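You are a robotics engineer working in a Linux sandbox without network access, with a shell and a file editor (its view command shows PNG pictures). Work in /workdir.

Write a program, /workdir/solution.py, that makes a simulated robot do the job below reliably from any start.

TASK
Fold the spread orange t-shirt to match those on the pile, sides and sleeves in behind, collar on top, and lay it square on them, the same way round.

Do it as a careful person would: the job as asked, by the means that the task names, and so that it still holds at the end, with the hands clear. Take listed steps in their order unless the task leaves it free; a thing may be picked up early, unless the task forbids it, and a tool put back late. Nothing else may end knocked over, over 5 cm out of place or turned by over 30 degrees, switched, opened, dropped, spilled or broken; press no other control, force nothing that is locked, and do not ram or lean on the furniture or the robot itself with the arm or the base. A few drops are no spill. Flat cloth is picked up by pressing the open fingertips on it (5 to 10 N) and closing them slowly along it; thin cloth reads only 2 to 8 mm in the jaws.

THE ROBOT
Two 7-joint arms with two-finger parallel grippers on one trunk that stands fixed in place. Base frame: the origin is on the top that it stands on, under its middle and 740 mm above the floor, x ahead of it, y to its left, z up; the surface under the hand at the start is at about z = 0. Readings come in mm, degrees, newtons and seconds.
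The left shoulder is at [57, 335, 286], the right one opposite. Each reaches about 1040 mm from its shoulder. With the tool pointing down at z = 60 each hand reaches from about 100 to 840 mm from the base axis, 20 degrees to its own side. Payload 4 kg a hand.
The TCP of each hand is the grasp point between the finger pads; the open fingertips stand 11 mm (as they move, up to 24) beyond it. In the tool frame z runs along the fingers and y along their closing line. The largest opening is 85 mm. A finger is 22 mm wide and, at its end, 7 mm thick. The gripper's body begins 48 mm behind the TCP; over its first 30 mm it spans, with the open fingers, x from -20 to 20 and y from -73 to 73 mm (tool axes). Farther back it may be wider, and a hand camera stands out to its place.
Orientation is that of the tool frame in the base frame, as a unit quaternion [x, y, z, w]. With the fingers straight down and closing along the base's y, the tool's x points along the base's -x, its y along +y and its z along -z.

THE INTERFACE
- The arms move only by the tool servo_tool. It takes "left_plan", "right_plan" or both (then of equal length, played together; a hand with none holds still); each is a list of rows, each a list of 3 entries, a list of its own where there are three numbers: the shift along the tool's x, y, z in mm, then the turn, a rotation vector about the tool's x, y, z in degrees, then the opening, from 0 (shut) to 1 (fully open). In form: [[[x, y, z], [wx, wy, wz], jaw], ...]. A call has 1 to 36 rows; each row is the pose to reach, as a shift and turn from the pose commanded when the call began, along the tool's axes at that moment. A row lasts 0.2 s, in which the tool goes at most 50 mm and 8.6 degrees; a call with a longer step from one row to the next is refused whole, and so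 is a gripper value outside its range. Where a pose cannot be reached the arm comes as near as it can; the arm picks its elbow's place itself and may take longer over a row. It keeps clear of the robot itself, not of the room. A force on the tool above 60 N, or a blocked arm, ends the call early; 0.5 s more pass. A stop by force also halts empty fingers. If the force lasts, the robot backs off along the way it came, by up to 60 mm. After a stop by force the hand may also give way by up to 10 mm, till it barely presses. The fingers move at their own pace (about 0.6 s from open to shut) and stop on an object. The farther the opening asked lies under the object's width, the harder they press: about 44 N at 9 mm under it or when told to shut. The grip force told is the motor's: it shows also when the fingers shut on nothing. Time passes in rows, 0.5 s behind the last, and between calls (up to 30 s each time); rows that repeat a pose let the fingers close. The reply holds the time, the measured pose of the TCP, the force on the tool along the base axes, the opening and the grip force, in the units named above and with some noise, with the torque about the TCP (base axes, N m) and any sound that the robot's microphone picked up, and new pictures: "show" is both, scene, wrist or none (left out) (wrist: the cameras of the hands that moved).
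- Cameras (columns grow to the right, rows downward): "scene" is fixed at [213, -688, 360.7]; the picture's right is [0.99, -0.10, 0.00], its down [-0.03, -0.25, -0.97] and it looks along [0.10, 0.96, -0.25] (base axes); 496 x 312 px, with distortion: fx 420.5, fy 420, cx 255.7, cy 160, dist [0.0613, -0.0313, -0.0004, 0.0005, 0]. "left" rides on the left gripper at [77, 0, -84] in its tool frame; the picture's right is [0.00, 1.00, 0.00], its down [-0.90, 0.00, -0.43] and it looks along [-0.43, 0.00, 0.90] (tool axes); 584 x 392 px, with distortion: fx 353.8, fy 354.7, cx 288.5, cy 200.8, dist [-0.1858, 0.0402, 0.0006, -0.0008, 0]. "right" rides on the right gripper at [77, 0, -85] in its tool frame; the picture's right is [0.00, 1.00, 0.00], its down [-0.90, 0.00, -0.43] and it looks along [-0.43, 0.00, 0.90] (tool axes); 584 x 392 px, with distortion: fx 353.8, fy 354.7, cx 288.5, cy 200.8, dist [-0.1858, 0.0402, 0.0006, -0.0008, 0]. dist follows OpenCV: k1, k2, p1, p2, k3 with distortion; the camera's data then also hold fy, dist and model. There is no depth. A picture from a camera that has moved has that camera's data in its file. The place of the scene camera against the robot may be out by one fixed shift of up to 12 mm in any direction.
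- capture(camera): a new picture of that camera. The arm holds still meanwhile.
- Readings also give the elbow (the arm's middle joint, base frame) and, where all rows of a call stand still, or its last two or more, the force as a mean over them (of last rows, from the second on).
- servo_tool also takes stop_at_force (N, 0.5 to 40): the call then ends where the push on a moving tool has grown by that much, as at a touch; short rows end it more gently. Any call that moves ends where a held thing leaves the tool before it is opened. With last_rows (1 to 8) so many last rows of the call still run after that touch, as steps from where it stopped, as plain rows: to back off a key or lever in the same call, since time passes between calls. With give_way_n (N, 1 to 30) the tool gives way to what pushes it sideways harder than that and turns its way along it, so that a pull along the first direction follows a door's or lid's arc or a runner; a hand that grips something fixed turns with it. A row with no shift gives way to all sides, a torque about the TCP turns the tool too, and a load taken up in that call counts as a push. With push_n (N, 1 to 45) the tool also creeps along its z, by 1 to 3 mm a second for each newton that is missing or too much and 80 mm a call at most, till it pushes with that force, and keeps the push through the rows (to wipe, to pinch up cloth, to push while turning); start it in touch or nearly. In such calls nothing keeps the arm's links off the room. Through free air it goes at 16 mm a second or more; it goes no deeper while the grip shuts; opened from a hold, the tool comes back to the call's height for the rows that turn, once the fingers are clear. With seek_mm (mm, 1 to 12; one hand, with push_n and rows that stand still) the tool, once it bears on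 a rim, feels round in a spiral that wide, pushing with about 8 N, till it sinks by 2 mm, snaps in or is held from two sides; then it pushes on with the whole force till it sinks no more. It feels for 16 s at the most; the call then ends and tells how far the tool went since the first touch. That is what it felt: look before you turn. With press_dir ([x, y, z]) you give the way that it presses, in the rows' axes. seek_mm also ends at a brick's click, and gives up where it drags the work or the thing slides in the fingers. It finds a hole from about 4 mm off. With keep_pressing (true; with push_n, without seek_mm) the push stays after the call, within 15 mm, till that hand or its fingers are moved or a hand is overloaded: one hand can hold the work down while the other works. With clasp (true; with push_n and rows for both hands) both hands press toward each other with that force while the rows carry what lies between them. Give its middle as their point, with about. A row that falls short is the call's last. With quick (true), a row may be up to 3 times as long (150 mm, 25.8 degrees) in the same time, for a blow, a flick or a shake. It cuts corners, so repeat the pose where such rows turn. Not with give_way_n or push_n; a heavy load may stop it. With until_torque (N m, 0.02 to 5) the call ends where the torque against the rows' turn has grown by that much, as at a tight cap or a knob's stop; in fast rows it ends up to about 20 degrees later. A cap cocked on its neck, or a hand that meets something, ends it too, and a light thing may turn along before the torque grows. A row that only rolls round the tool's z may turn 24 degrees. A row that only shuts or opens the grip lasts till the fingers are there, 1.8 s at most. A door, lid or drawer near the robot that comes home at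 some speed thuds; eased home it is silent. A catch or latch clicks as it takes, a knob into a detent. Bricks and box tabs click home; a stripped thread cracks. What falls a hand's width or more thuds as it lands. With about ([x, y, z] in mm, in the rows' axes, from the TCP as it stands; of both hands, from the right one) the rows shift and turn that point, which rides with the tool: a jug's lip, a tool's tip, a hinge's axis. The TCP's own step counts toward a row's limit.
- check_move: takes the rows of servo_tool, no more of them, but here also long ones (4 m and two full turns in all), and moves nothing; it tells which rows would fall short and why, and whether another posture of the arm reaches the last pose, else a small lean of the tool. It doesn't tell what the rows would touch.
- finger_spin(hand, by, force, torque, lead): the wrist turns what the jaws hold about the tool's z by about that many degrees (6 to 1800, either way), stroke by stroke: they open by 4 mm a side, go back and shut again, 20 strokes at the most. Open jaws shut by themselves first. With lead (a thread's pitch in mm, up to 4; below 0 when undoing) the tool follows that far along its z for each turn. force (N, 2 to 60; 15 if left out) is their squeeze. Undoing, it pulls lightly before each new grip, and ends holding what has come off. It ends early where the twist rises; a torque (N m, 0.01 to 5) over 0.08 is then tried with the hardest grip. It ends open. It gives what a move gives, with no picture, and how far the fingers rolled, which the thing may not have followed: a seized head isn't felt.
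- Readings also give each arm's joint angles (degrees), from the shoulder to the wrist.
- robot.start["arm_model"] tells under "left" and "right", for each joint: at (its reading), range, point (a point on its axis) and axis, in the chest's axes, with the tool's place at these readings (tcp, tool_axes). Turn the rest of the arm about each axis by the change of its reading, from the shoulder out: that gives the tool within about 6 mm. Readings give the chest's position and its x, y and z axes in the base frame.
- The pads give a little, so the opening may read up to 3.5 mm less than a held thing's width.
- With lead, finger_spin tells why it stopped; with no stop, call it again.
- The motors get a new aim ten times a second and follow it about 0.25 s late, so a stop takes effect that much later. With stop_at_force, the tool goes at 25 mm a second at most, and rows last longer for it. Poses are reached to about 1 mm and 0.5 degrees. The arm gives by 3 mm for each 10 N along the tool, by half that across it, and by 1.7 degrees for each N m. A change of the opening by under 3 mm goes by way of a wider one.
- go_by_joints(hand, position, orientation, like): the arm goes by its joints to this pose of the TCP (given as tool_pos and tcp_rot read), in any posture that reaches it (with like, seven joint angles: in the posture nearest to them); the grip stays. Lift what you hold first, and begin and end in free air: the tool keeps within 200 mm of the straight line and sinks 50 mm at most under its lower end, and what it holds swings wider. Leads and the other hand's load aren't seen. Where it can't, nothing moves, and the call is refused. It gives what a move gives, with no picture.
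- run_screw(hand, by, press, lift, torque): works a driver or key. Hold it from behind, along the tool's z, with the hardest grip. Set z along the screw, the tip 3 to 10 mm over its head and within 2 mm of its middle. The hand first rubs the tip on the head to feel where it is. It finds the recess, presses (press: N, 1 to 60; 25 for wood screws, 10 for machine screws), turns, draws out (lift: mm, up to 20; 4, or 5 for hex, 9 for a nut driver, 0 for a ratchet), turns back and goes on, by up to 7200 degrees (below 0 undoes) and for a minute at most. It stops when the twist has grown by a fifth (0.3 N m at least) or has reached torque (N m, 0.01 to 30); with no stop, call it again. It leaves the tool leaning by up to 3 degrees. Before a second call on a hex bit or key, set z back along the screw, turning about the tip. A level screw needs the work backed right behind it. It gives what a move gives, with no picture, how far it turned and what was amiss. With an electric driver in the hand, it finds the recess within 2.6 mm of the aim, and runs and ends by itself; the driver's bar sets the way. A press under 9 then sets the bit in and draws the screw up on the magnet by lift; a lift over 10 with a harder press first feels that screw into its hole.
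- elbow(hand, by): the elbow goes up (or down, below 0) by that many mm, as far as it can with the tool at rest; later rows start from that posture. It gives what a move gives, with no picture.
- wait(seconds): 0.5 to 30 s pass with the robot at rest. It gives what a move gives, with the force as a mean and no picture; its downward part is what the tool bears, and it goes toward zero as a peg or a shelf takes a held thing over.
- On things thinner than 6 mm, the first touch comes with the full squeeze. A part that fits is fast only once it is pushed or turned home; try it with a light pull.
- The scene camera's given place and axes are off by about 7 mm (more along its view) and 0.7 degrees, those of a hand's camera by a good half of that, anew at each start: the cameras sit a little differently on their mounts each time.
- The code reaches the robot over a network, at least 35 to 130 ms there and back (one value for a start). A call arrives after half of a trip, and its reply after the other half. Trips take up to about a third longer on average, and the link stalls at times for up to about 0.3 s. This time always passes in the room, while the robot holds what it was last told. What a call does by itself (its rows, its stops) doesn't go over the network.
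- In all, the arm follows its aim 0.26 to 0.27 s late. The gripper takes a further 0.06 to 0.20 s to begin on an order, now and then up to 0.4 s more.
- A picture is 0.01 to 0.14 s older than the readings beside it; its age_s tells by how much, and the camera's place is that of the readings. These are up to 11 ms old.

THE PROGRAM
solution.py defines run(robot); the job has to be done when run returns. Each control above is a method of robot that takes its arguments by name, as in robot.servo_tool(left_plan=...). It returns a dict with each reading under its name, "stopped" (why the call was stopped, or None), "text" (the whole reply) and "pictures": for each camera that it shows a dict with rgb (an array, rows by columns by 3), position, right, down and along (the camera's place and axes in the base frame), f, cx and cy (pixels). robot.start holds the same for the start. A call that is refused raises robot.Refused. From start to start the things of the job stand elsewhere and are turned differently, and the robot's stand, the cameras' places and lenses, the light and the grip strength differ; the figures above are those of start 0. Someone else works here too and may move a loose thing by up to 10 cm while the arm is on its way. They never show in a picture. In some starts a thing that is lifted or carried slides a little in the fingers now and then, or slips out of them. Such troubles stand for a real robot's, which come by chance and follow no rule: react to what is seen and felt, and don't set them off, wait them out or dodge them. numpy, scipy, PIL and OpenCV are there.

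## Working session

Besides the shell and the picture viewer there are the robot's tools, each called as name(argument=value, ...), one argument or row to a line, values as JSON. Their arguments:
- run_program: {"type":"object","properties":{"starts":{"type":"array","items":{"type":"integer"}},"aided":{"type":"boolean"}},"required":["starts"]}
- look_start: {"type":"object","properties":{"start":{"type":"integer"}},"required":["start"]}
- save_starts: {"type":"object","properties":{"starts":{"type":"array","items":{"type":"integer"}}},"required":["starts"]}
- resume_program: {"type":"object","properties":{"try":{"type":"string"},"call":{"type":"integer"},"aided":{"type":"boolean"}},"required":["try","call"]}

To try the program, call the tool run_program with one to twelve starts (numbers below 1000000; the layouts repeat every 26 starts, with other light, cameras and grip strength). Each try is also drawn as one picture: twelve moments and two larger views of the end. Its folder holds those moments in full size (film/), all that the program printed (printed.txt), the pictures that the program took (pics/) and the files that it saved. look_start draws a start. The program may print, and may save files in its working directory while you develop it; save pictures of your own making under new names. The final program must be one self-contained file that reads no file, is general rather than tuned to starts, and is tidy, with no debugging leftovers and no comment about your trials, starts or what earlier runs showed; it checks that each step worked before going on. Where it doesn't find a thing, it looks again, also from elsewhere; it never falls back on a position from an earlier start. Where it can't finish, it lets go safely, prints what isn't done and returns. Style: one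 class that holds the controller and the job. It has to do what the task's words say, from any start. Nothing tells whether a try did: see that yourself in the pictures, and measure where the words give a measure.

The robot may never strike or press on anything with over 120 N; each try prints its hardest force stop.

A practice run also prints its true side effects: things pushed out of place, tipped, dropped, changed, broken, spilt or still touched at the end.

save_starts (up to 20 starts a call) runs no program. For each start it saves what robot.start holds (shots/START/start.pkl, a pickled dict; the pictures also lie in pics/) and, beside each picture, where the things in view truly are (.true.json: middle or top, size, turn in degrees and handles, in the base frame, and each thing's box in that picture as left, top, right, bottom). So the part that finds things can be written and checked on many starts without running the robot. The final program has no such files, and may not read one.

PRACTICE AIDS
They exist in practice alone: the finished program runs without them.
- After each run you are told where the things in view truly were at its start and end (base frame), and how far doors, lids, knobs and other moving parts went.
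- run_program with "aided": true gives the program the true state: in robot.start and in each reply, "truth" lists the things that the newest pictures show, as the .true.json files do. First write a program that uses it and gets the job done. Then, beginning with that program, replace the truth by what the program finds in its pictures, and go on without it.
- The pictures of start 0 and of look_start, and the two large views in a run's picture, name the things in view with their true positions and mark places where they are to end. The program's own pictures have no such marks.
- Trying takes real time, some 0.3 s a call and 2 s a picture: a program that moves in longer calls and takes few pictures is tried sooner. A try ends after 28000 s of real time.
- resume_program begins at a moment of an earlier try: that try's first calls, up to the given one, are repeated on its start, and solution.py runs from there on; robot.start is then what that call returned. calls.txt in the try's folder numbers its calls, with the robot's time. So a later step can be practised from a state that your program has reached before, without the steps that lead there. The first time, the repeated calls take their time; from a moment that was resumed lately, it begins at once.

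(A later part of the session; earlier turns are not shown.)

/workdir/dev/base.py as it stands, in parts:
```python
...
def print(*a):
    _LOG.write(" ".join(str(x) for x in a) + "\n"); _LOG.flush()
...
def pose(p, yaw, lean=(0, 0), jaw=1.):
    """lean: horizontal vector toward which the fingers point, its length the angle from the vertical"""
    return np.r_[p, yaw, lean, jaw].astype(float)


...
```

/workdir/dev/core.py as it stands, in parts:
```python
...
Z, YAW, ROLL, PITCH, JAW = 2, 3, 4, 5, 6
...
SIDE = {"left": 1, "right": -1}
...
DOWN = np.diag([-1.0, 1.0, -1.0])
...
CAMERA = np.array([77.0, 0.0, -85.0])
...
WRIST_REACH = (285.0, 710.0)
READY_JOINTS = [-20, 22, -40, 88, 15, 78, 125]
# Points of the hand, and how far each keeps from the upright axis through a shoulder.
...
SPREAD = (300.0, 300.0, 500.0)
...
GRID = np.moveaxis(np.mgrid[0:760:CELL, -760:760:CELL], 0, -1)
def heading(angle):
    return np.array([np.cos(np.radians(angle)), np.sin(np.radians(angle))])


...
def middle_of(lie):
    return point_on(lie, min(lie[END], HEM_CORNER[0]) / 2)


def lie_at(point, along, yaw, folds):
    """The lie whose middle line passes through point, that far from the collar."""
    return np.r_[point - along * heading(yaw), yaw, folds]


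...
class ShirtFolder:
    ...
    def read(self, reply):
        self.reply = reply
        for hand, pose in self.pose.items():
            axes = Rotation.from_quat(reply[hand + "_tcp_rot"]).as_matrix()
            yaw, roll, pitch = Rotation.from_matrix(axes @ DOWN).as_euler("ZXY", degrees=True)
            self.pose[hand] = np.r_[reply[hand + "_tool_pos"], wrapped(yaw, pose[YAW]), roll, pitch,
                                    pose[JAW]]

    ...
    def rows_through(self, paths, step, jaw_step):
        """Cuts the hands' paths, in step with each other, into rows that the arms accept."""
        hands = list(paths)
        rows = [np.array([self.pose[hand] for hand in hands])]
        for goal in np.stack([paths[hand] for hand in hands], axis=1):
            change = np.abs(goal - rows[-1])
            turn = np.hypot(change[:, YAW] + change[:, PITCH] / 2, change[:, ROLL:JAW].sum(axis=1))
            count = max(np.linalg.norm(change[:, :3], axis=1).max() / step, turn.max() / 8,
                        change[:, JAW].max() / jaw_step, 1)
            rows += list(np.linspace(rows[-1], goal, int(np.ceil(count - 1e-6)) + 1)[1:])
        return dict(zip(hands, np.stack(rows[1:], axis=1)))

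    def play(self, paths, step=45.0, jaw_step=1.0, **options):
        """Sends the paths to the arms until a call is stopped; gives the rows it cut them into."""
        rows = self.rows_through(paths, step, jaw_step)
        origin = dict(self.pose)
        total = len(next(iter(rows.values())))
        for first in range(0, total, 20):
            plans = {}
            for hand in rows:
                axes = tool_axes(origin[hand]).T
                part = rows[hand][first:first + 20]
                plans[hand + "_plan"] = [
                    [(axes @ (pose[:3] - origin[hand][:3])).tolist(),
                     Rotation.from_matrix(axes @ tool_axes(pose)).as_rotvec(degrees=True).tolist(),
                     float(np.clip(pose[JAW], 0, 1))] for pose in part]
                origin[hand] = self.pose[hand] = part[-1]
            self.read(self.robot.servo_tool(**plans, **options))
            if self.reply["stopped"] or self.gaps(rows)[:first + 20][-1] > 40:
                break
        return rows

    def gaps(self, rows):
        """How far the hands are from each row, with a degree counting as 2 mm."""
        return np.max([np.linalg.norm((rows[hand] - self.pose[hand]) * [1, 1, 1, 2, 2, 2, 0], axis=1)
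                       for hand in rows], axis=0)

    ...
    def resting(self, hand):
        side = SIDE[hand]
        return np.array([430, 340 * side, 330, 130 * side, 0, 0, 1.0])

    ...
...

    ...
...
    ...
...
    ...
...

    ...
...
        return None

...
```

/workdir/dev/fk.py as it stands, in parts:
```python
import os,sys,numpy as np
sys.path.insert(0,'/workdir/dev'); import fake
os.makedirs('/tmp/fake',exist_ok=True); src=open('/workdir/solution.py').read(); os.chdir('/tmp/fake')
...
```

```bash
                self.play({hand: [shifted(self.pose[hand], jaw=0.0)]})
                self.holding.add(hand)
                self.holding = self.gripping()
                if hand in self.holding:
                    return True
            self.move({hand: [shifted(self.pose[hand], (0, 0, 25)), shifted(pose, (0, 0, 25))]})
        return False

    def take(self, grips, height):
        """Pinches the cloth with each hand, if it still lies where it was seen."""
        self.travel({hand: shifted(grip.pose, (0, 0, 130)) for hand, grip in grips.items()})
        if not self.unmoved(self.view(grips, height)):
            return False
        self.move({hand: [shifted(grip.pose, (0, 0, 30))] for hand, grip in grips.items()})
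        if all(self.pinch(hand, grip) for hand, grip in grips.items()):
            return True
        self.let_go(grips)
        return False

    def let_go(self, hands, onward=(0, 0), jaw=0.25):
        """Opens the fingers a little and draws them out, brushing the edge onward."""
        self.holding = set()
        paths = {}
        for hand in hands:
            opened = shifted(self.pose[hand], jaw=max(jaw, self.pose[hand][JAW]))
            drawn = shifted(opened, np.r_[onward, 0] - 28 * tool_axes(opened)[:, 2])
            paths[hand] = [opened, drawn, shifted(drawn, (0, 0, 70))]
        self.move(paths, step=25, jaw_step=0.12)

    def fold_path(self, hand, grip, normal, line, slack, low, end_lean, drag=0.0):
        """Poses that carry a pinched edge over to its mirror place across a fold.

        The fold runs where point @ normal equals line. The cloth is first drawn outward by drag.
        """
        radius = grip.held @ normal - line
        swing = 2 * wrapped(bearing(normal) - bearing(grip.outward))
        path = [self.reaching(hand, np.r_[grip.held + drag * t * normal, 4 + 26 * t], grip.yaw, grip.lean)
                for t in (0.25, 0.5, 0.75, 1.0) if drag]
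        start = 30.0 if drag else 3.0
        for t in np.linspace(0, 1, 14)[1:]:
            out = np.cos(np.pi * t)
            place = grip.held + (drag - (2 * radius - slack) * (1 - out) / 2) * normal
            height = max(start + (low - start) * t, 0.95 * radius * arch(out, 1.4))
            lean = grip.lean + t * (end_lean - grip.lean)
            path.append(self.reaching(hand, np.r_[place, height], grip.yaw + swing * t, lean))
        return path

    # ---------------------------------------------------------------- seeing

    @staticmethod
    def outline_distances():
        """Signed distances from the spread shirt's outline, per mm, with the collar at [200, 450]."""
        polygon = np.r_[OUTLINE, OUTLINE[::-1] * [1, -1]] + [200, 450]
        inside = cv2.fillPoly(np.zeros((850, 901), np.uint8), [polygon[:, ::-1].astype(np.int32)], 1)
        return ndimage.distance_transform_edt(1 - inside) - ndimage.distance_transform_edt(inside)

    def beyond(self, lie, points):
        """How far points are outside the outline of a shirt that lies so; below 0 inside it."""
        along, across = np.moveaxis((points - lie[:2]) @ plane_axes(lie[TURN]).T, -1, 0)
        spread = ndimage.map_coordinates(self.rim_distance, [along + 200, across + 450], order=1,
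                                         mode="nearest")
        return np.max([spread, across - lie[LEFT], -across - lie[RIGHT], along - lie[END]], axis=0)

    @staticmethod
    def project(picture, points):
        """The column and row of each point in a picture, and whether the picture holds it."""
        rays = points - picture["position"]
        depth = np.maximum(rays @ picture["along"], 1.0)
        x, y = rays @ picture["right"] / depth, rays @ picture["down"] / depth
        k1, k2, p1, p2, k3 = picture.get("dist", np.zeros(5))
        r2 = np.minimum(x * x + y * y, 2.0)
        bulge = 1 + r2 * (k1 + r2 * (k2 + r2 * k3))
        column = picture["cx"] + picture["f"] * (x * bulge + 2 * p1 * x * y + p2 * (r2 + 2 * x * x))
        row = picture["cy"] + picture.get("fy", picture["f"]) * (
            y * bulge + 2 * p2 * x * y + p1 * (r2 + 2 * y * y))
        rows, columns = picture["rgb"].shape[:2]
        held = (r2 < 1.8) & (column > 1) & (column < columns - 2) & (row > 1) & (row < rows - 2)
        return column.astype(np.float32), row.astype(np.float32), held

    @staticmethod
    def tints(rgb):
        """Log ratios of red to green and of green to blue, with the grey of the table as zero."""
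        light = np.log(cv2.GaussianBlur(rgb, (0, 0), 0.8).astype(np.float32) + 2)
        tints = light[..., :2] - light[..., 1:]
        for spread in (0.28, 0.15):
            grey = (np.abs(tints).max(axis=2) < spread) & (light[..., 1] > 3.6)
            if grey.mean() > 0.03:
                tints -= np.median(tints[grey], axis=0)
        return tints

    def hidden(self, viewer, eye, points):
        """Which points the fingers or the other hand cover, as seen from the viewer's camera."""
        rays = points - eye
        rays /= np.linalg.norm(rays, axis=-1, keepdims=True)
        covered = np.zeros(points.shape[:-1], bool)
        for hand, pose in self.pose.items():
            gap = self.reply[hand + "_gripper_width"] / 2
            tip = FINGERTIP - 12.5 * (2 * gap / OPENING) ** 2
            balls = [((0, side * (gap + out), tip - back), radius) for side in (1, -1)
                     for out, back, radius in ((4, 6, 16), (6, 22, 19), (14, 44, 28))]
            if hand != viewer:
                balls += [(CAMERA, 50)] + [((0, 0, -back), 65) for back in range(60, 361, 60)]
            for place, radius in balls:
                centre = pose[:3] + tool_axes(pose) @ place - eye
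                covered |= rays @ centre > np.sqrt(max(centre @ centre - radius ** 2, 0.0))
        return covered

    def view(self, hands, height):
        """Takes pictures and lays them onto the map, as if all they show were at this height.

        cloth is 1 on orange cloth, -1 beside it and 0 where nothing is seen; rim lists the points
        on its borders; tint shows the print.
        """
        points = np.dstack([GRID, np.full(GRID.shape[:2], height)])
        cloth, rim = np.zeros(GRID.shape[:2], np.float32), []
        for hand in hands:
            picture = self.robot.capture(camera=hand)["pictures"][hand]
            column, row, seen = self.project(picture, points)
            seen[seen] = ~self.hidden(hand, picture["position"], points[seen])
            red, yellow = cv2.split(cv2.remap(self.tints(picture["rgb"]), column, row, cv2.INTER_LINEAR))
            orange = seen & (red > 0.29) & (yellow > 0.5 * red) & (yellow < 2.2 * red)
            filled = ndimage.binary_fill_holes(ndimage.binary_closing(orange))
            filled = ndimage.binary_opening(filled, iterations=2)
            bare = seen & ~filled
            rim.append(GRID[ndimage.binary_dilation(filled) & ndimage.binary_dilation(bare)])
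            cloth += filled.astype(np.float32) - bare
        return SimpleNamespace(cloth=np.sign(cloth), rim=np.concatenate(rim), printed=filled & ~orange,
                               tint=cv2.GaussianBlur(np.where(seen, red, 0.5), (0, 0), 1.5))

    @staticmethod
    def cut_out(image, centre, yaw, half):
        """The part of a map about centre, turned so that its rows follow each other along yaw."""
        axes = plane_axes(yaw)
        cells = np.ceil(np.asarray(half) / CELL).astype(int)
        corner = (centre - GRID[0, 0]) / CELL - cells @ axes
        warp = np.c_[axes.T[::-1, ::-1], corner[::-1]]
        return cv2.warpAffine(image, warp, (2 * cells[1] + 1, 2 * cells[0] + 1),
                              flags=cv2.INTER_LINEAR | cv2.WARP_INVERSE_MAP)

    def matches(self, image, pattern, centre, reach, yaws, method):
        """For each yaw, how well and where within reach of centre the pattern fits a map best."""
        half = CELL * (np.array(pattern.shape) // 2) + reach
        for yaw in yaws:
            scores = cv2.matchTemplate(self.cut_out(image, centre, yaw, half), pattern, method)
            best = np.array(np.unravel_index(np.argmax(scores), scores.shape))
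            offset = CELL * (best - np.array(scores.shape) // 2)
            yield float(scores.max()), centre + offset @ plane_axes(yaw), yaw

    def find_outline(self, view, expected, reach):
        """The lie of a shirt that is folded as expected and within reach of there, or None."""
        along = min(expected[END], HEM_CORNER[0]) / 2
        size = CELL * np.ceil(np.array([along + 30, min(expected[LEFT:END].max(), 254) + 30]) / CELL)
        cells = np.moveaxis(np.mgrid[-size[0]:size[0] + 1:CELL, -size[1]:size[1] + 1:CELL], 0, -1)
        out = self.beyond(np.r_[-along, 0, 0, expected[LEFT:]], cells)
        pattern = ((out < 0) / np.sum(out < 0) - (np.abs(out - 12) < 12) / np.sum(np.abs(out - 12) < 12)) / 2
        found = self.matches(view.cloth, pattern.astype(np.float32), middle_of(expected), reach,
                             expected[TURN] + np.arange(-180, 180, 5), cv2.TM_CCORR)
        score, centre, yaw = max(found, key=lambda m: m[0] + 0.02 * heading(m[2] - expected[TURN])[0])
        return self.fit(view, lie_at(centre, along, yaw, expected[LEFT:])) if score > 0.55 else None

    def fit(self, view, guess):
        """Moves a lie and its folds until its outline runs along the borders of the cloth."""
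        lie = guess
        for scale in (8.0, 4.0, 2.5):
            rim = view.rim[np.abs(self.beyond(lie, view.rim)) < 3 * scale]
            lie = least_squares(lambda new: np.r_[self.beyond(new, rim), 0.3 * (new - guess)], lie,
                                loss="soft_l1", f_scale=scale / 2, ftol=1e-4).x
        return lie

    def find_print(self, view, near):
        """The lie of the shirt whose print is that of the pile and shows close by, or None."""
        search = (view.tint, self.pile_print, point_on(near, PRINT_AT), 130.0)
        yaws = near[TURN] + np.arange(-180, 180, 4)
        yaw = max(self.matches(*search, yaws, cv2.TM_CCOEFF_NORMED), key=lambda m: m[0])[2]
        yaws = yaw + np.arange(-3, 3.1, 0.5)
        score, centre, yaw = max(self.matches(*search, yaws, cv2.TM_CCOEFF_NORMED), key=lambda m: m[0])
        return lie_at(centre, PRINT_AT, wrapped(yaw), near[LEFT:]) if score > 0.55 else None

    def strays(self, view, lie, margin):
        """The points of a shirt that stick out of the outline of this lie by more than margin."""
        out = self.beyond(lie, GRID)
        labels, _ = ndimage.label(view.cloth > 0)
        own = np.isin(labels, labels[(out < -20) & (labels > 0)])
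        return GRID[ndimage.binary_opening(own & (out > margin))]

    def unmoved(self, view):
        """Whether a close view agrees with where the shirt is taken to lie."""
        out = self.beyond(self.shirt, GRID)
        bare = np.sum((view.cloth < 0) & (out < -10))
        covered = np.sum((view.cloth > 0) & (out > 10) & (out < 20))
        return (bare + covered) * CELL ** 2 < 1200

    def look_at(self, spot, height):
        """Views a spot from above with the hand on the pile's side; the other one keeps away."""
        side = self.pile_side
        pose = np.array([0, 0, 0, 180 * side, 0, 18, 1.0])
        pose[:3] = np.r_[spot, height] - tool_axes(pose) @ (CAMERA + 430 * SIGHT)
        self.travel({HAND[side]: pose, HAND[-side]: self.resting(HAND[-side])})
        return self.view([HAND[side]], height)

    def find_shirt(self, expected, reach=130.0):
        """Finds the shirt on the table, from other places too if need be; gives the view of it."""
        for aside in ((0, 0), (-50, 110), (-50, -110), (70, 0)):
            if expected[END] < HEM_CORNER[0]:
                view = self.look_at(middle_of(expected) + aside, PACKET_TOP - 6)
            else:
                self.travel({hand: np.r_[np.add((480, 170 * side), aside), 360, 180 * side, 0, 0, 1.0]
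                             for hand, side in SIDE.items()})
                view = self.view(SIDE, 3.0)
            lie = self.find_outline(view, expected, reach)
            if lie is not None:
                self.shirt = np.r_[lie[:2], wrapped(lie[TURN]), lie[LEFT:]]
                return view
            reach += 40
        raise RuntimeError("the shirt cannot be found in the shape that it should have")

    def other_cloth(self, view):
        """The middle of the largest orange patch beside the shirt, or None."""
        labels, _ = ndimage.label((view.cloth > 0) & (self.beyond(self.shirt, GRID) > 15))
        sizes = np.bincount(labels.ravel())[1:] * CELL ** 2
        if sizes.size and sizes.max() > 3000:
            return GRID[labels == np.argmax(sizes) + 1].mean(axis=0)
        return None

    def find_pile(self, hint):
        """Finds the pile by its outline; the print gives the top shirt's place and direction."""
        spots = [(x, y * side) for side in (self.pile_side, -self.pile_side)
                 for x, y in ((330, 400), (260, 600))]
        for spot in spots if hint is None else [hint] + spots:
            for _ in range(3):
                self.pile_side = 1 if spot[1] > 0 else -1
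                view = self.look_at(spot, PILE_TOP)
                centre = self.other_cloth(view)
                if centre is None:
                    break
                if np.linalg.norm(centre - spot) < 50:
                    if self.read_pile(view, centre):
                        return
                    centre = centre + (30, 0)
                spot = centre
        raise RuntimeError("the pile cannot be found")

    def read_pile(self, view, centre):
        lie = self.find_outline(view, lie_at(centre, ON_PILE[2] / 2, 0.0, ON_PILE), 40.0)
        if lie is None:
            return False
        ink = GRID[view.printed & (self.beyond(lie, GRID) < -12)]
        if len(ink) * CELL ** 2 < 1000:
            return False
        axes = plane_axes(lie[TURN])
        spot = np.percentile(ink @ axes.T, [2, 98], axis=0).mean(axis=0) @ axes
        yaw = lie[TURN] + (0 if (spot - middle_of(lie)) @ axes[0] > 0 else 180)
        self.pile = lie_at(spot, PRINT_AT, wrapped(yaw), ON_PILE)
        self.pile_print = self.cut_out(view.tint, spot, yaw, PRINT_HALF)
        return True

    # ---------------------------------------------------------------- folding

    def fold_line(self, fold):
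        """The outward normal of a fold, and how far along that normal it is to run."""
        normal = heading(self.shirt[TURN] + {LEFT: 90, RIGHT: -90, END: 0}[fold])
        return normal, self.shirt[:2] @ normal + FOLDED[fold - LEFT]

    def side_plan(self, fold):
        """The hand on that side takes the side seam at the hem, the other one the cuff."""
        side = 1 if fold == LEFT else -1
        normal, line = self.fold_line(fold)
        cuff = (CUFF_CORNER - SLEEVE_TIP) / np.linalg.norm(CUFF_CORNER - SLEEVE_TIP)
        holds = ((HAND[side], HEM_CORNER - (16, 0), np.array([0, 1.0]), 2.0, 28.0),
                 (HAND[-side], SLEEVE_TIP + 40 * cuff, np.array([-cuff[1], cuff[0]]), 13.0, 15.0))
        grips, paths = {}, {}
        for hand, edge, outward, slack, lean in holds:
            outward = outward * [1, side] @ plane_axes(self.shirt[TURN])
            yaw = wrapped(bearing(outward) + 90, 180 * SIDE[hand], 180)
            grips[hand] = self.edge_grip(hand, point_on(self.shirt, *edge * [1, side]), outward, yaw, 36.0)
            paths[hand] = self.fold_path(hand, grips[hand], normal, line, slack, 18.0, lean * normal)
        return grips, paths, np.zeros(2)

    def hem_plan(self, fold):
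        """Both hands take the hem and first draw the shirt out to where the arms have room."""
        normal, line = self.fold_line(fold)
        drag = np.clip(370 - point_on(self.shirt, FOLDED[2] / 2)[0], 40, 230)
        middle = (self.shirt[LEFT] - self.shirt[RIGHT]) / 2
        grips, paths = {}, {}
        for hand, side in SIDE.items():
            inward = heading(self.shirt[TURN] - 90 * side)
            edge = point_on(self.shirt, HEM_CORNER[0], middle + side * (GRIP_SPAN - 2))
            grips[hand] = self.edge_grip(hand, edge, normal, self.shirt[TURN] + 90 * side, 38.0, 22 * inward,
                                         thick=8.0)
            paths[hand] = self.fold_path(hand, grips[hand], normal, line, -10.0, 24.0,
                                         18 * inward + 10 * normal, drag)
        return grips, paths, drag * normal

    def fold(self, fold):
        """Makes one of the three folds with both hands, and tucks in what is left sticking out."""
        for _ in range(4):
            grips, paths, drag = (self.hem_plan if fold == END else self.side_plan)(fold)
            if self.take(grips, 3.0):
                break
            self.find_shirt(self.shirt)
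        else:
            raise RuntimeError("the cloth cannot be pinched")
        self.move_on(paths, 35.0)
        self.let_go(SIDE, -20 * self.fold_line(fold)[0])
        self.shirt[:2] += drag
        for tucks in range(4):
            folds = np.where(np.arange(LEFT, END + 1) == fold, FOLDED, self.shirt[LEFT:])
            view = self.find_shirt(np.r_[self.shirt[:LEFT], folds])
            stray = self.strays(view, np.r_[self.shirt[:LEFT], folds], 22.0)
            if len(stray) * CELL ** 2 < 500:
                return
            if tucks == 3 or not self.tuck(stray, folds):
                break
        if len(stray) * CELL ** 2 > 4000:
            raise RuntimeError("the cloth does not stay folded")

    def tuck(self, stray, folds):
        """Takes the point that sticks out farthest over a fold and lays it where it belongs."""
        lines = [self.fold_line(fold) for fold in (LEFT, RIGHT, END)
                 if folds[fold - LEFT] < SPREAD[fold - LEFT] - 60]
        normal, line = max(lines, key=lambda fold: np.max(stray @ fold[0]) - fold[1])
        over = stray @ normal - line
        if over.max() < 35:
            return False
        farthest = stray[np.argmax(over)]
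        edge = stray[np.linalg.norm(stray - farthest, axis=1) < 20].mean(axis=0)
        edge += ((farthest - edge) @ normal) * normal
        side = 1 if edge[1] > 0 else -1
        hand = HAND[side]
        self.travel({HAND[-side]: self.resting(HAND[-side])})
        grip = self.edge_grip(hand, edge, normal, wrapped(bearing(normal) + 90, 140 * side, 180), 32.0)
        self.travel({hand: shifted(grip.pose, (0, 0, 110))})
        if self.pinch(hand, grip):
            self.move_on({hand: self.fold_path(hand, grip, normal, line, 4.0, 24.0, 20 * normal)}, 30.0)
        self.let_go([hand], -20 * normal)
        return True

    # ---------------------------------------------------------------- turning and stacking

    def free_spot(self):
        """A place ahead of the robot where the packet can turn without touching the pile."""
        for aside in range(20, -121, -10):
            spot = np.array([460.0, aside * self.pile_side])
            way = np.linspace(spot - (90, 0), spot, 4)
            if self.beyond(self.pile, way).min() > 180:
                break
        return spot

    def slide(self, goal, by):
        """Presses the packet's middle with open fingers and slides it to goal, turning it by so much."""
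        side = self.pile_side
        hand = HAND[side]
        centre = middle_of(self.shirt)
        yaw = 140 * side - by / 2
        above = self.reaching(hand, np.r_[centre, PACKET_TOP + 2], yaw, jaw=1.0, roll_weight=50.0)
        self.travel({hand: shifted(above, (0, 0, 110))})
        self.move({hand: [above]})
        if self.press(hand, 5.0):
            height = self.pose[hand][Z] - FINGERTIP
            count = int(max(abs(by) / 7.5, np.linalg.norm(goal - centre) / 20)) + 2
            path = [self.reaching(hand, np.r_[centre + t * (goal - centre), height], yaw + t * by, jaw=1.0,
                                  roll_weight=50.0) for t in np.linspace(0, 1, count)[1:]]
            self.play({hand: path + path[-1:]}, **self.pushing(hand, 5.0))
        self.move({hand: [shifted(self.pose[hand], (0, 0, 30))]})
        return lie_at(goal, self.shirt[END] / 2, self.shirt[TURN] + by, self.shirt[LEFT:])

    def turn_round(self):
        """Brings the face-down packet's folded end toward the robot: turning it over swaps its ends."""
        for _ in range(4):
            goal = self.free_spot()
            by = wrapped(self.pile[TURN] / 8 - 4 * self.pile_side + 180 - self.shirt[TURN], 60 * self.pile_side)
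            if abs(by) < 16 and np.linalg.norm(middle_of(self.shirt) - goal) < 40:
                return
            self.find_shirt(self.slide(goal, by))
        raise RuntimeError("the folded shirt cannot be turned round")

    def carrying(self, hand, yaw, roll):
        """The yaw and lean of a hand on the packet's end. The far arm leans over from its side."""
        side = self.pile_side
        if SIDE[hand] == side:
            return yaw + 270 * side, roll * heading(yaw)
        return yaw - 90 * side, roll * heading(yaw) + 40 * heading(yaw + 90 * side)

    def carry_paths(self, stations):
        """Paths for both hands through stations of (middle of the held end, height, yaw, roll)."""
        return {hand: [self.reaching(hand, np.r_[middle + side * GRIP_SPAN * heading(yaw + 90), height],
                                     *self.carrying(hand, yaw, roll), roll_weight=0.5)
                       for middle, height, yaw, roll in stations] for hand, side in SIDE.items()}

    def lift(self, floor):
        """Pinches the folded end at its corners and lifts it toward the collar until the packet hangs.

        Gives the stations of the way up and the length that hangs, or None if it was not taken.
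        """
        outward = heading(self.shirt[TURN])
        yaw = wrapped(self.shirt[TURN], 0, 180)
        end = point_on(self.shirt, self.shirt[END], (self.shirt[LEFT] - self.shirt[RIGHT]) / 2)
        grips = {}
        for side in (self.pile_side, -self.pile_side):
            hand_yaw, lean = self.carrying(HAND[side], yaw, 0.0)
            grips[HAND[side]] = self.edge_grip(HAND[side], end + side * GRIP_SPAN * heading(yaw + 90), outward,
                                               hand_yaw, 42.0, lean - 7 * outward, floor, thick=14.0)
        if not self.take(grips, floor + PACKET_TOP - 6):
            return None
        held = np.mean([grip.held for grip in grips.values()], axis=0)
        length = (held - self.shirt[:2]) @ outward
        way = [(held - 0.85 * length * t * outward, floor + 8 + (length + 20) * arch(1 - t, 1.4), yaw, 0.0)
               for t in np.linspace(0, 1, 9)]
        return way, length

    def put_back(self, way):
        """Lays the packet down again along the stations that it has come by."""
        self.move_on(self.carry_paths(way[::-1]), 30.0)
        self.let_go(SIDE, jaw=0.35)

    def carry_through(self, stations, way):
        """Carries the packet through the stations, noting in way those that it has passed."""
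        paths = self.carry_paths(stations)
        slipped = self.move(paths, 28.0)
        way += stations[:np.argmin(self.gaps({hand: np.array(paths[hand]) for hand in paths})) + 1]
        return not slipped

    def lay_on_pile(self, rise, length):
        """Hangs the packet over the pile's collar, lowers it and draws it out along the pile."""
        top = PILE_TOP + length + 25
        way = []
        if not self.carry_through(rise[1:] + [(rise[-1][0], max(top, rise[-1][1]), rise[-1][2], 0.0)], way):
            return self.put_back(rise[:1] + way)
        for along in (25.0, 0.0, 50.0):
            over = [(point_on(self.pile, at), top, self.pile[TURN], 0.0) for at in (100.0, along)]
            if not self.carry_through(over, way):
                return self.put_back(rise[:1] + way)
            pile = self.find_print(self.view([HAND[self.pile_side]], PILE_TOP), self.pile)
            if pile is not None:
                break
        else:
            return self.put_back(rise[:1] + way)
        self.pile = pile
        collar = (ON_PILE[2] - self.shirt[END]) / 2
        down = [(point_on(pile, collar - 12), top, pile[TURN], -10.0)]
        down += [(point_on(pile, collar - 12 + (length + 12) * t), PILE_TOP + 14 + (length - 14) * arch(t, 1.3),
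                  pile[TURN], -10 - 15 * t) for t in np.linspace(0, 1, 11)]
        self.move_on(self.carry_paths(down), 25.0)
        self.let_go(SIDE, jaw=0.35)
        self.shirt = np.r_[point_on(pile, collar), pile[TURN], self.shirt[LEFT:]]
        return True

    def check_stack(self):
        """What is amiss with the shirt on the pile, or None."""
        for aside in ((0, 0), (60, 0), (0, -60)):
            view = self.look_at(middle_of(self.pile) + aside, PILE_TOP + 20)
            top = self.find_print(view, self.shirt)
            if top is not None:
                break
        else:
            return "its front does not show on the pile"
        self.shirt = top
        if np.linalg.norm(middle_of(top) - middle_of(self.pile)) > 28:
            return "it lies off the middle of the pile"
        if abs(wrapped(top[TURN] - self.pile[TURN])) > 11:
            return "it lies askew on the pile"
        if len(self.strays(view, self.pile, 35.0)) * CELL ** 2 > 1000:
            return "it hangs over the pile"
        return None

    def stack(self, hint):
        for _ in range(4):
            self.find_pile(hint)
            self.turn_round()
            taken = self.lift(0.0)
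            if taken and self.lay_on_pile(*taken):
                break
            hint = middle_of(self.pile)
            self.find_shirt(self.shirt)
        else:
            raise RuntimeError("the folded shirt cannot be carried to the pile")
        fault = self.check_stack()
        if fault:
            raise RuntimeError("the shirt is folded, but " + fault)

    # ---------------------------------------------------------------- the job

    def work(self):
        self.unwind()
        hint = self.other_cloth(self.find_shirt(lie_at((330, 0), HEM_CORNER[0] / 2, 0.0, SPREAD), 220.0))
        if hint is not None and hint[1] < 0:
            self.pile_side = -1
        for fold in (LEFT, RIGHT)[::self.pile_side] + (END,):
            self.fold(fold)
        self.stack(hint)

    def withdraw(self):
        """Sets down whatever is still held and takes the hands clear."""
        if self.holding:
            self.move_on({hand: [shifted(self.pose[hand], (0, 0, min(0, PILE_TOP + 50 - self.pose[hand][Z])))]
                          for hand in self.holding}, 25.0)
        if self.holding or min(pose[Z] for pose in self.pose.values()) < 140:
            self.let_go(SIDE)

    def run(self):
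        for step in (self.work, self.withdraw):
            try:
                step()
            except (RuntimeError, self.robot.Refused) as problem:
                print("Not done:", problem)


def run(robot):
    ShirtFolder(robot).run()
E
python3 -c "
import time; t=time.time()
exec(open('dev/core.py').read()); print(time.time()-t, GRID.shape, LEANS.shape)"; python3 -c "import scipy, cv2, numpy; print(scipy.__version__, cv2.__version__, numpy.__version__)"; cat runs/011_start235/calls.txt | tail -5; cat runs/011_start235/printed.txt
```

```text
      1 [touch] t=9.1 real=16 stop=stopped in row 5 (left hand): the force on the tool changed by as much as was asked; the commanded pose now lies on the row's line, as far along as the tool got
      1 [shut] t=15.7 real=88 stop=stopped in row 6 (left hand): the held thing left the tool; the commanded pose is now the measured one
      1 [laid] t=107.3 real=1954 stop=stopped in row 1 (left hand): the arm was blocked (hand on the other arm); the commanded pose is now the measured one
      1 [hang] t=93.2 real=1744 stop=stopped in row 1 (left hand): the arm was blocked (hand on the other arm); the commanded pose is now the measured one
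      1 [T shut] t=135.2 real=1609 stop=stopped in row 1 (left hand): the held thing left the tool; the commanded pose is now the measured one
      1 [T closing] t=146.6 real=1579 stop=stopped in row 8 (left hand): the held thing left the tool; the commanded pose is now the measured one
      1 [T closing] t=136.9 real=1721 stop=stopped in row 8 (left hand): the held thing left the tool; the commanded pose is now the measured one
      1 [L end] t=12.0 real=17 stop=stopped in row 1 (right hand): the arm was blocked (hand on the other arm); the commanded pose is now the measured one
      1 ['t: 99.8', 'left hand out of reach, approached as far as the arm can: row 1 (row 1: the arm would meet the other arm; short by 12.0 mm and 0.0 degrees)', 'right hand out of reach, approached as far as the arm can: row 1
      1 ['t: 99.6', "left joints allow a turn about the tool's z of: [290.0, -130.0]", "right joints allow a turn about the tool's z of: [140.0, -290.0]", 'stops so far: 6, the hardest at 64 N', 'stopped in row 3 (left hand): th
0.35973501205444336 (380, 760, 2) (5751, 2)
1.16.1 4.12.0 2.3.5
67 156.7 s servo_tool
68 158.6 s servo_tool
69 159.4 s servo_tool
70 162.7 s servo_tool
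71 163.5 s servo_tool
```

```bash
cd /workdir; python3 - <<'E'
s=open('dev/core.py').read()
s=s.replace("turn = np.hypot(change[:, YAW] + change[:, PITCH] / 2, change[:, ROLL:JAW].sum(axis=1))","turn = np.hypot(change[:, YAW] + change[:, PITCH], change[:, ROLL])")
s=s.replace("turn.max() / 8,","turn.max() / 8.2,")
s=s.replace("for first in range(0, total, 20):","for first in range(0, total, CALL_ROWS):").replace("[first:first + 20]","[first:first + CALL_ROWS]").replace("self.gaps(rows)[:first + 20][-1] > 40","self.gaps(rows)[:first + CALL_ROWS][-1] > 18")
s=s.replace("READY_JOINTS =","CALL_ROWS = 21\nREADY_JOINTS =")
open('dev/core.py','w').write(s)
E
cat > dev/off.py <<'E'
"""offline helpers: run the program's perception on saved pictures"""
import sys, pickle, glob, time, os, json
sys.path.insert(0,'/workdir/dev')
import numpy as np, cv2
G={}; exec(open('/workdir/dev/core.py').read(),G); globals().update({k:v for k,v in G.items() if not k.startswith('__')})
load=lambda f: pickle.load(open(f,'rb'))
class Still:
    class Refused(Exception): pass
    def __init__(s): s.start=load('/workdir/shots/1/start.pkl'); s.pics={}
    def capture(s,camera): return {'pictures':s.pics}
F=ShirtFolder(Still())
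def pose_of(pic):
    y=np.array(pic['right']); d=np.array(pic['down']); a=np.array(pic['along'])
    x=-0.902*d-0.431*a; z=-0.431*d+0.902*a
    R=np.c_[x,y,z]; e=Rotation.from_matrix(R@DOWN).as_euler('ZXY',degrees=True)
    return np.r_[np.array(pic['position'])-R@CAMERA,e,1.]
def view_of(pics,z,width=85):
    F.robot.pics=pics; F.reply=dict(F.reply)
    for h in SIDE:
        F.pose[h]=pose_of(pics[h]) if h in pics else F.resting(h); F.reply[h+'_gripper_width']=width
    return F.view(list(pics),z)
def draw(view,lies=(),box=(80,720,-350,680),label=''):
    im=np.zeros(view.cloth.shape+(3,),np.uint8); im[view.cloth>0]=(230,130,50); im[view.cloth<0]=(110,110,110); im[view.printed]=(255,220,200)
    for lie,c in zip(lies,((0,255,255),(0,255,0),(255,0,255))):
        if lie is not None: im[np.abs(F.beyond(lie,GRID))<1.2]=c
    im=im[box[0]//2:box[1]//2,(box[2]+760)//2:(box[3]+760)//2].copy()
    cv2.putText(im,label,(3,12),0,0.42,(0,255,0)); return im
def sheet(f,ims,cols):
    ims=list(ims)
    while len(ims)%cols: ims.append(np.zeros_like(ims[0]))
    cv2.imwrite(f,np.vstack([np.hstack(ims[i:i+cols]) for i in range(0,len(ims),cols)])[...,::-1])
np.set_printoptions(precision=1,suppress=True,linewidth=170)
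E
cat > /tmp/t.py <<'E'
import sys; sys.path.insert(0,'/workdir/dev')
from off import *
ims=[]
for d in sorted(glob.glob('runs/009_*')):
    lie=lie_at((330,0),224.5,0.,SPREAD); out=d[9:]
    for k in range(4):
        if not os.path.exists(f'{d}/p_top{k}_left.pkl'): break
        t=time.time()
        v=view_of({h:load(f'{d}/p_top{k}_{h}.pkl') for h in SIDE},3. if k<3 else 12.)
        if k: lie[2+k]=(94,94,236)[k-1]
        if k==3: lie[:2]+=110*heading(lie[2])
        new=F.find_outline(v,lie,220. if k==0 else 130.)
        if new is None: out+=' NONE'; break
        st=F.strays(v,np.r_[new[:3],lie[3:]],22.); F.shirt=lie=new
        out+=f' | {lie[:3]} {lie[3:3+k]} {len(st)*4}'
        if k==0: out+=f' {F.other_cloth(v)}'
        if d.endswith(('start1','start27','start53')): ims.append(draw(v,[lie],label=d[9:]+f' {time.time()-t:.1f}s'))
    print(out)
sheet('tmp/a.png',ims,4)
E
python3 /tmp/t.py; python3 -c "
import json
print(json.load(open('shots/1/pics/000_scene.true.json'))['things'][0])"
```

```text
start1 | [110.2  -2.8   0.3] [] 0 [326.6 379.6] | [110.3  -0.1   0.1] [92.7] 0 | [109.9   0.5  -0.4] [97.1 97.2] 0 | [207.5 -18.1   4.2] [107.1  92.9 220.1] 0
start105 | [110.5  -7.5   0.7] [] 0 [323.6 370.4] | [110.7  -1.5   0.6] [90.7] 0 | [110.5 -18.6  -0.1] [110.8  82.6] 0 | [214.6 -38.1   3.1] [121.9  74.4 220. ] 0
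start131 | [112.2   0.9   0.1] [] 0 [333.6 391.8] | [112.9  -0.4   0.5] [96.9] 0 | [114.7   5.3   0. ] [93.7 98. ] 0 | [183.1   3.7   0.4] [ 92.1  98.1 234.3] 0
start157 | [111.9  -2.1  -0.3] [] 0 [334.6 372.6] | [111.4  -3.2   0.9] [90.5] 0 | [110.3  16.5  -0.2] [ 79.8 111.1] 0 | [220.5  -3.1  -3.5] [111.6  85.5 212.5] 1536
start183 | [119.5   1.7  -0. ] [] 0 [341.  381.8] | [118.3   3.4   0.5] [90.3] 0 | [116.3  34.1  -0. ] [ 62.2 128.1] 4572 | [186.3  29.9  -0.1] [ 61. 127. 234.] 0
start209 | [116.5  -3.4  -0. ] [] 0 [330.2 378. ] | [105.2  -4.7   0.7] [93.6] 0 | [118.7  -8.3   0.1] [99.6 92.4] 0 | [206.8  -7.3  -1.6] [104.4  93.1 226.9] 0
start235 | [112.4  -7.6  -0.1] [] 0 [323.9 377.7] | [112.1  -3.4  -0.5] [99.5] 0 | [112.5  -3.7  -0.3] [101.1  95.9] 0 | [186.6   3.   -1.9] [ 98.7  97.4 233.6] 0
start261 | [106.9  -2.1   0.2] [] 0 [324.6 379.4] | [104.5  -3.    0.9] [91.3] 0 | [106.1   4.2  -0.5] [97.6 89.9] 0
start27 | [111.6   0.5  -0.2] [] 0 [331.1 381.8] | [111.2  -3.9   1.3] [88.] 0 | [112.2 -12.7   0.2] [99.3 78.6] 0 | [216.2   2.7  -1.2] [ 93.6  87.6 202.1] 0
start287 | [108.4  -0.4  -0. ] [] 0 [327.8 386.5] | [109.3  -2.8   0.8] [94.2] 0 | [110.4   1.6   0. ] [93.7 97.2] 0 | [211.9   5.4   1. ] [ 90.8 100.8 204.9] 0
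start53 | [112.5  -5.7   0. ] [] 0 [338.2 379.8] | [111.   -5.8   0.6] [92.6] 0 | [112.8   5.6  -0.4] [ 85.4 103.3] 0
start79 | [112.3  -5.6   0.3] [] 0 [330.8 372.6] | [112.   -4.6   1.1] [91.4] 0 | [111.8 -30.8   0.7] [120.2  72. ] 2056
{'name': 'orange t-shirt', 'centre': [328.0, -4.0, 2.0], 'corners': [[213.0, 248.0, 3.0], [214.0, -256.0, 3.0], [560.0, -170.0, 2.0], [559.0, 163.0, 2.0]], 'top_z': 9.0, 'box': [136, 202, 416, 321]}
```

View /workdir/tmp/a.png

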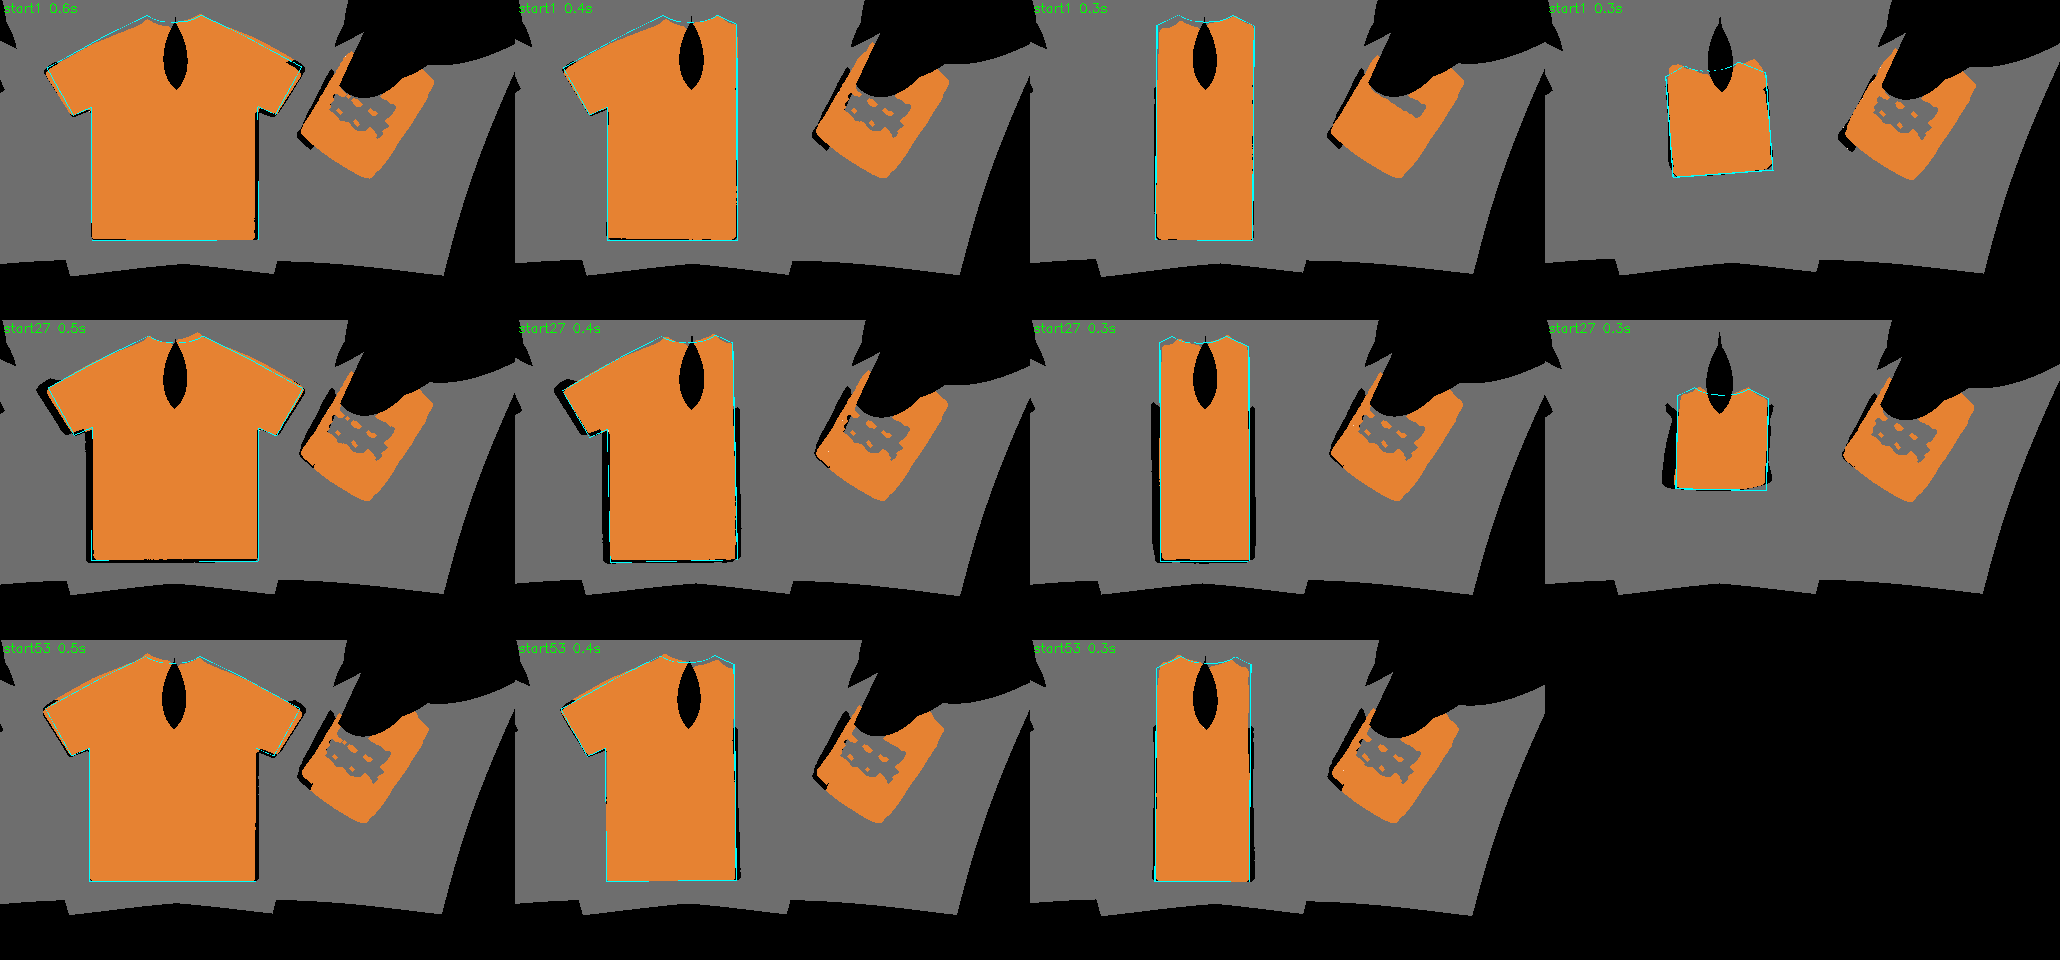

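```bash
cd /workdir; cat > /tmp/t.py <<'E'
import sys; sys.path.insert(0,'/workdir/dev')
from off import *
true=np.array([559.5-224.5,-3.5])
for d in sorted(glob.glob('runs/009_*')):
    n=d.split('start')[1]; st=load(f'shots/{n}/start.pkl'); out=n
    for h in SIDE:
        g=lie_at((335,-3),224.5,0.,SPREAD); r=[]
        for pic in (st['pictures'][h],load(f'{d}/p_top0_{h}.pkl')):
            v=view_of({h:pic},3.); r.append(middle_of(F.fit(v,g))-true)
        out+=f' | {h} {r[0]} {r[1]} mean {np.mean(r,0)}'
    print(out)
print([np.round(pose_of(st['pictures'][h])) for h in SIDE])
E
python3 /tmp/t.py
```

```text
1 | left [ 2.6 -4.6] [-1.2  2.6] mean [ 0.7 -1. ] | right [-1.9  0.2] [ 2.8 -1.1] mean [ 0.4 -0.4]
105 | left [ 0.2 -1.1] [-1.4  0.9] mean [-0.6 -0.1] | right [-3.1  3. ] [ 3.7 -8.4] mean [ 0.3 -2.7]
131 | left [-1.  -7.9] [0.  4.9] mean [-0.5 -1.5] | right [-3.   0.3] [4.  4.1] mean [0.5 2.2]
157 | left [-3.3  4. ] [5.9 0.3] mean [1.3 2.1] | right [1.3 0.2] [1.  0.2] mean [1.1 0.2]
183 | left [-7.1 -2. ] [7.2 6.5] mean [0.1 2.2] | right [-10.2  -1. ] [8.7 4.3] mean [-0.8  1.7]
209 | left [-2.2 -4. ] [7.1 0.1] mean [ 2.5 -2. ] | right [7.2 0.7] [-6.1 -0.1] mean [0.5 0.3]
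235 | left [-1. -6.] [4.  6.1] mean [1.5 0.1] | right [-2.5  4.6] [ 0.6 -6.8] mean [-0.9 -1.1]
261 | left [10.2  0.8] [-2.6 -1.8] mean [ 3.8 -0.5] | right [ 4.9 -4.9] [-5.1  5.7] mean [-0.1  0.4]
27 | left [-1.1 -2.1] [ 3.9 -0.8] mean [ 1.4 -1.4] | right [-0.7 -7.4] [-1.   3.3] mean [-0.8 -2.1]
287 | left [ 0.9 -2.3] [-2.2  2. ] mean [-0.7 -0.1] | right [-0.8 -2.8] [-1.9  4.1] mean [-1.4  0.6]
53 | left [-5.8  2. ] [ 3.9 -3. ] mean [-1.  -0.5] | right [0.9 1.1] [0.  0.1] mean [0.4 0.6]
79 | left [ 0.8 -0.3] [ 2.1 -1.6] mean [ 1.5 -0.9] | right [2.4 0. ] [ 0.5 -0.4] mean [ 1.5 -0.2]
[array([506., 198., 243.,  -0.,  -0.,  -0.,   1.]), array([ 477., -260.,  254.,   -0.,    0.,   -0.,    1.])]
```

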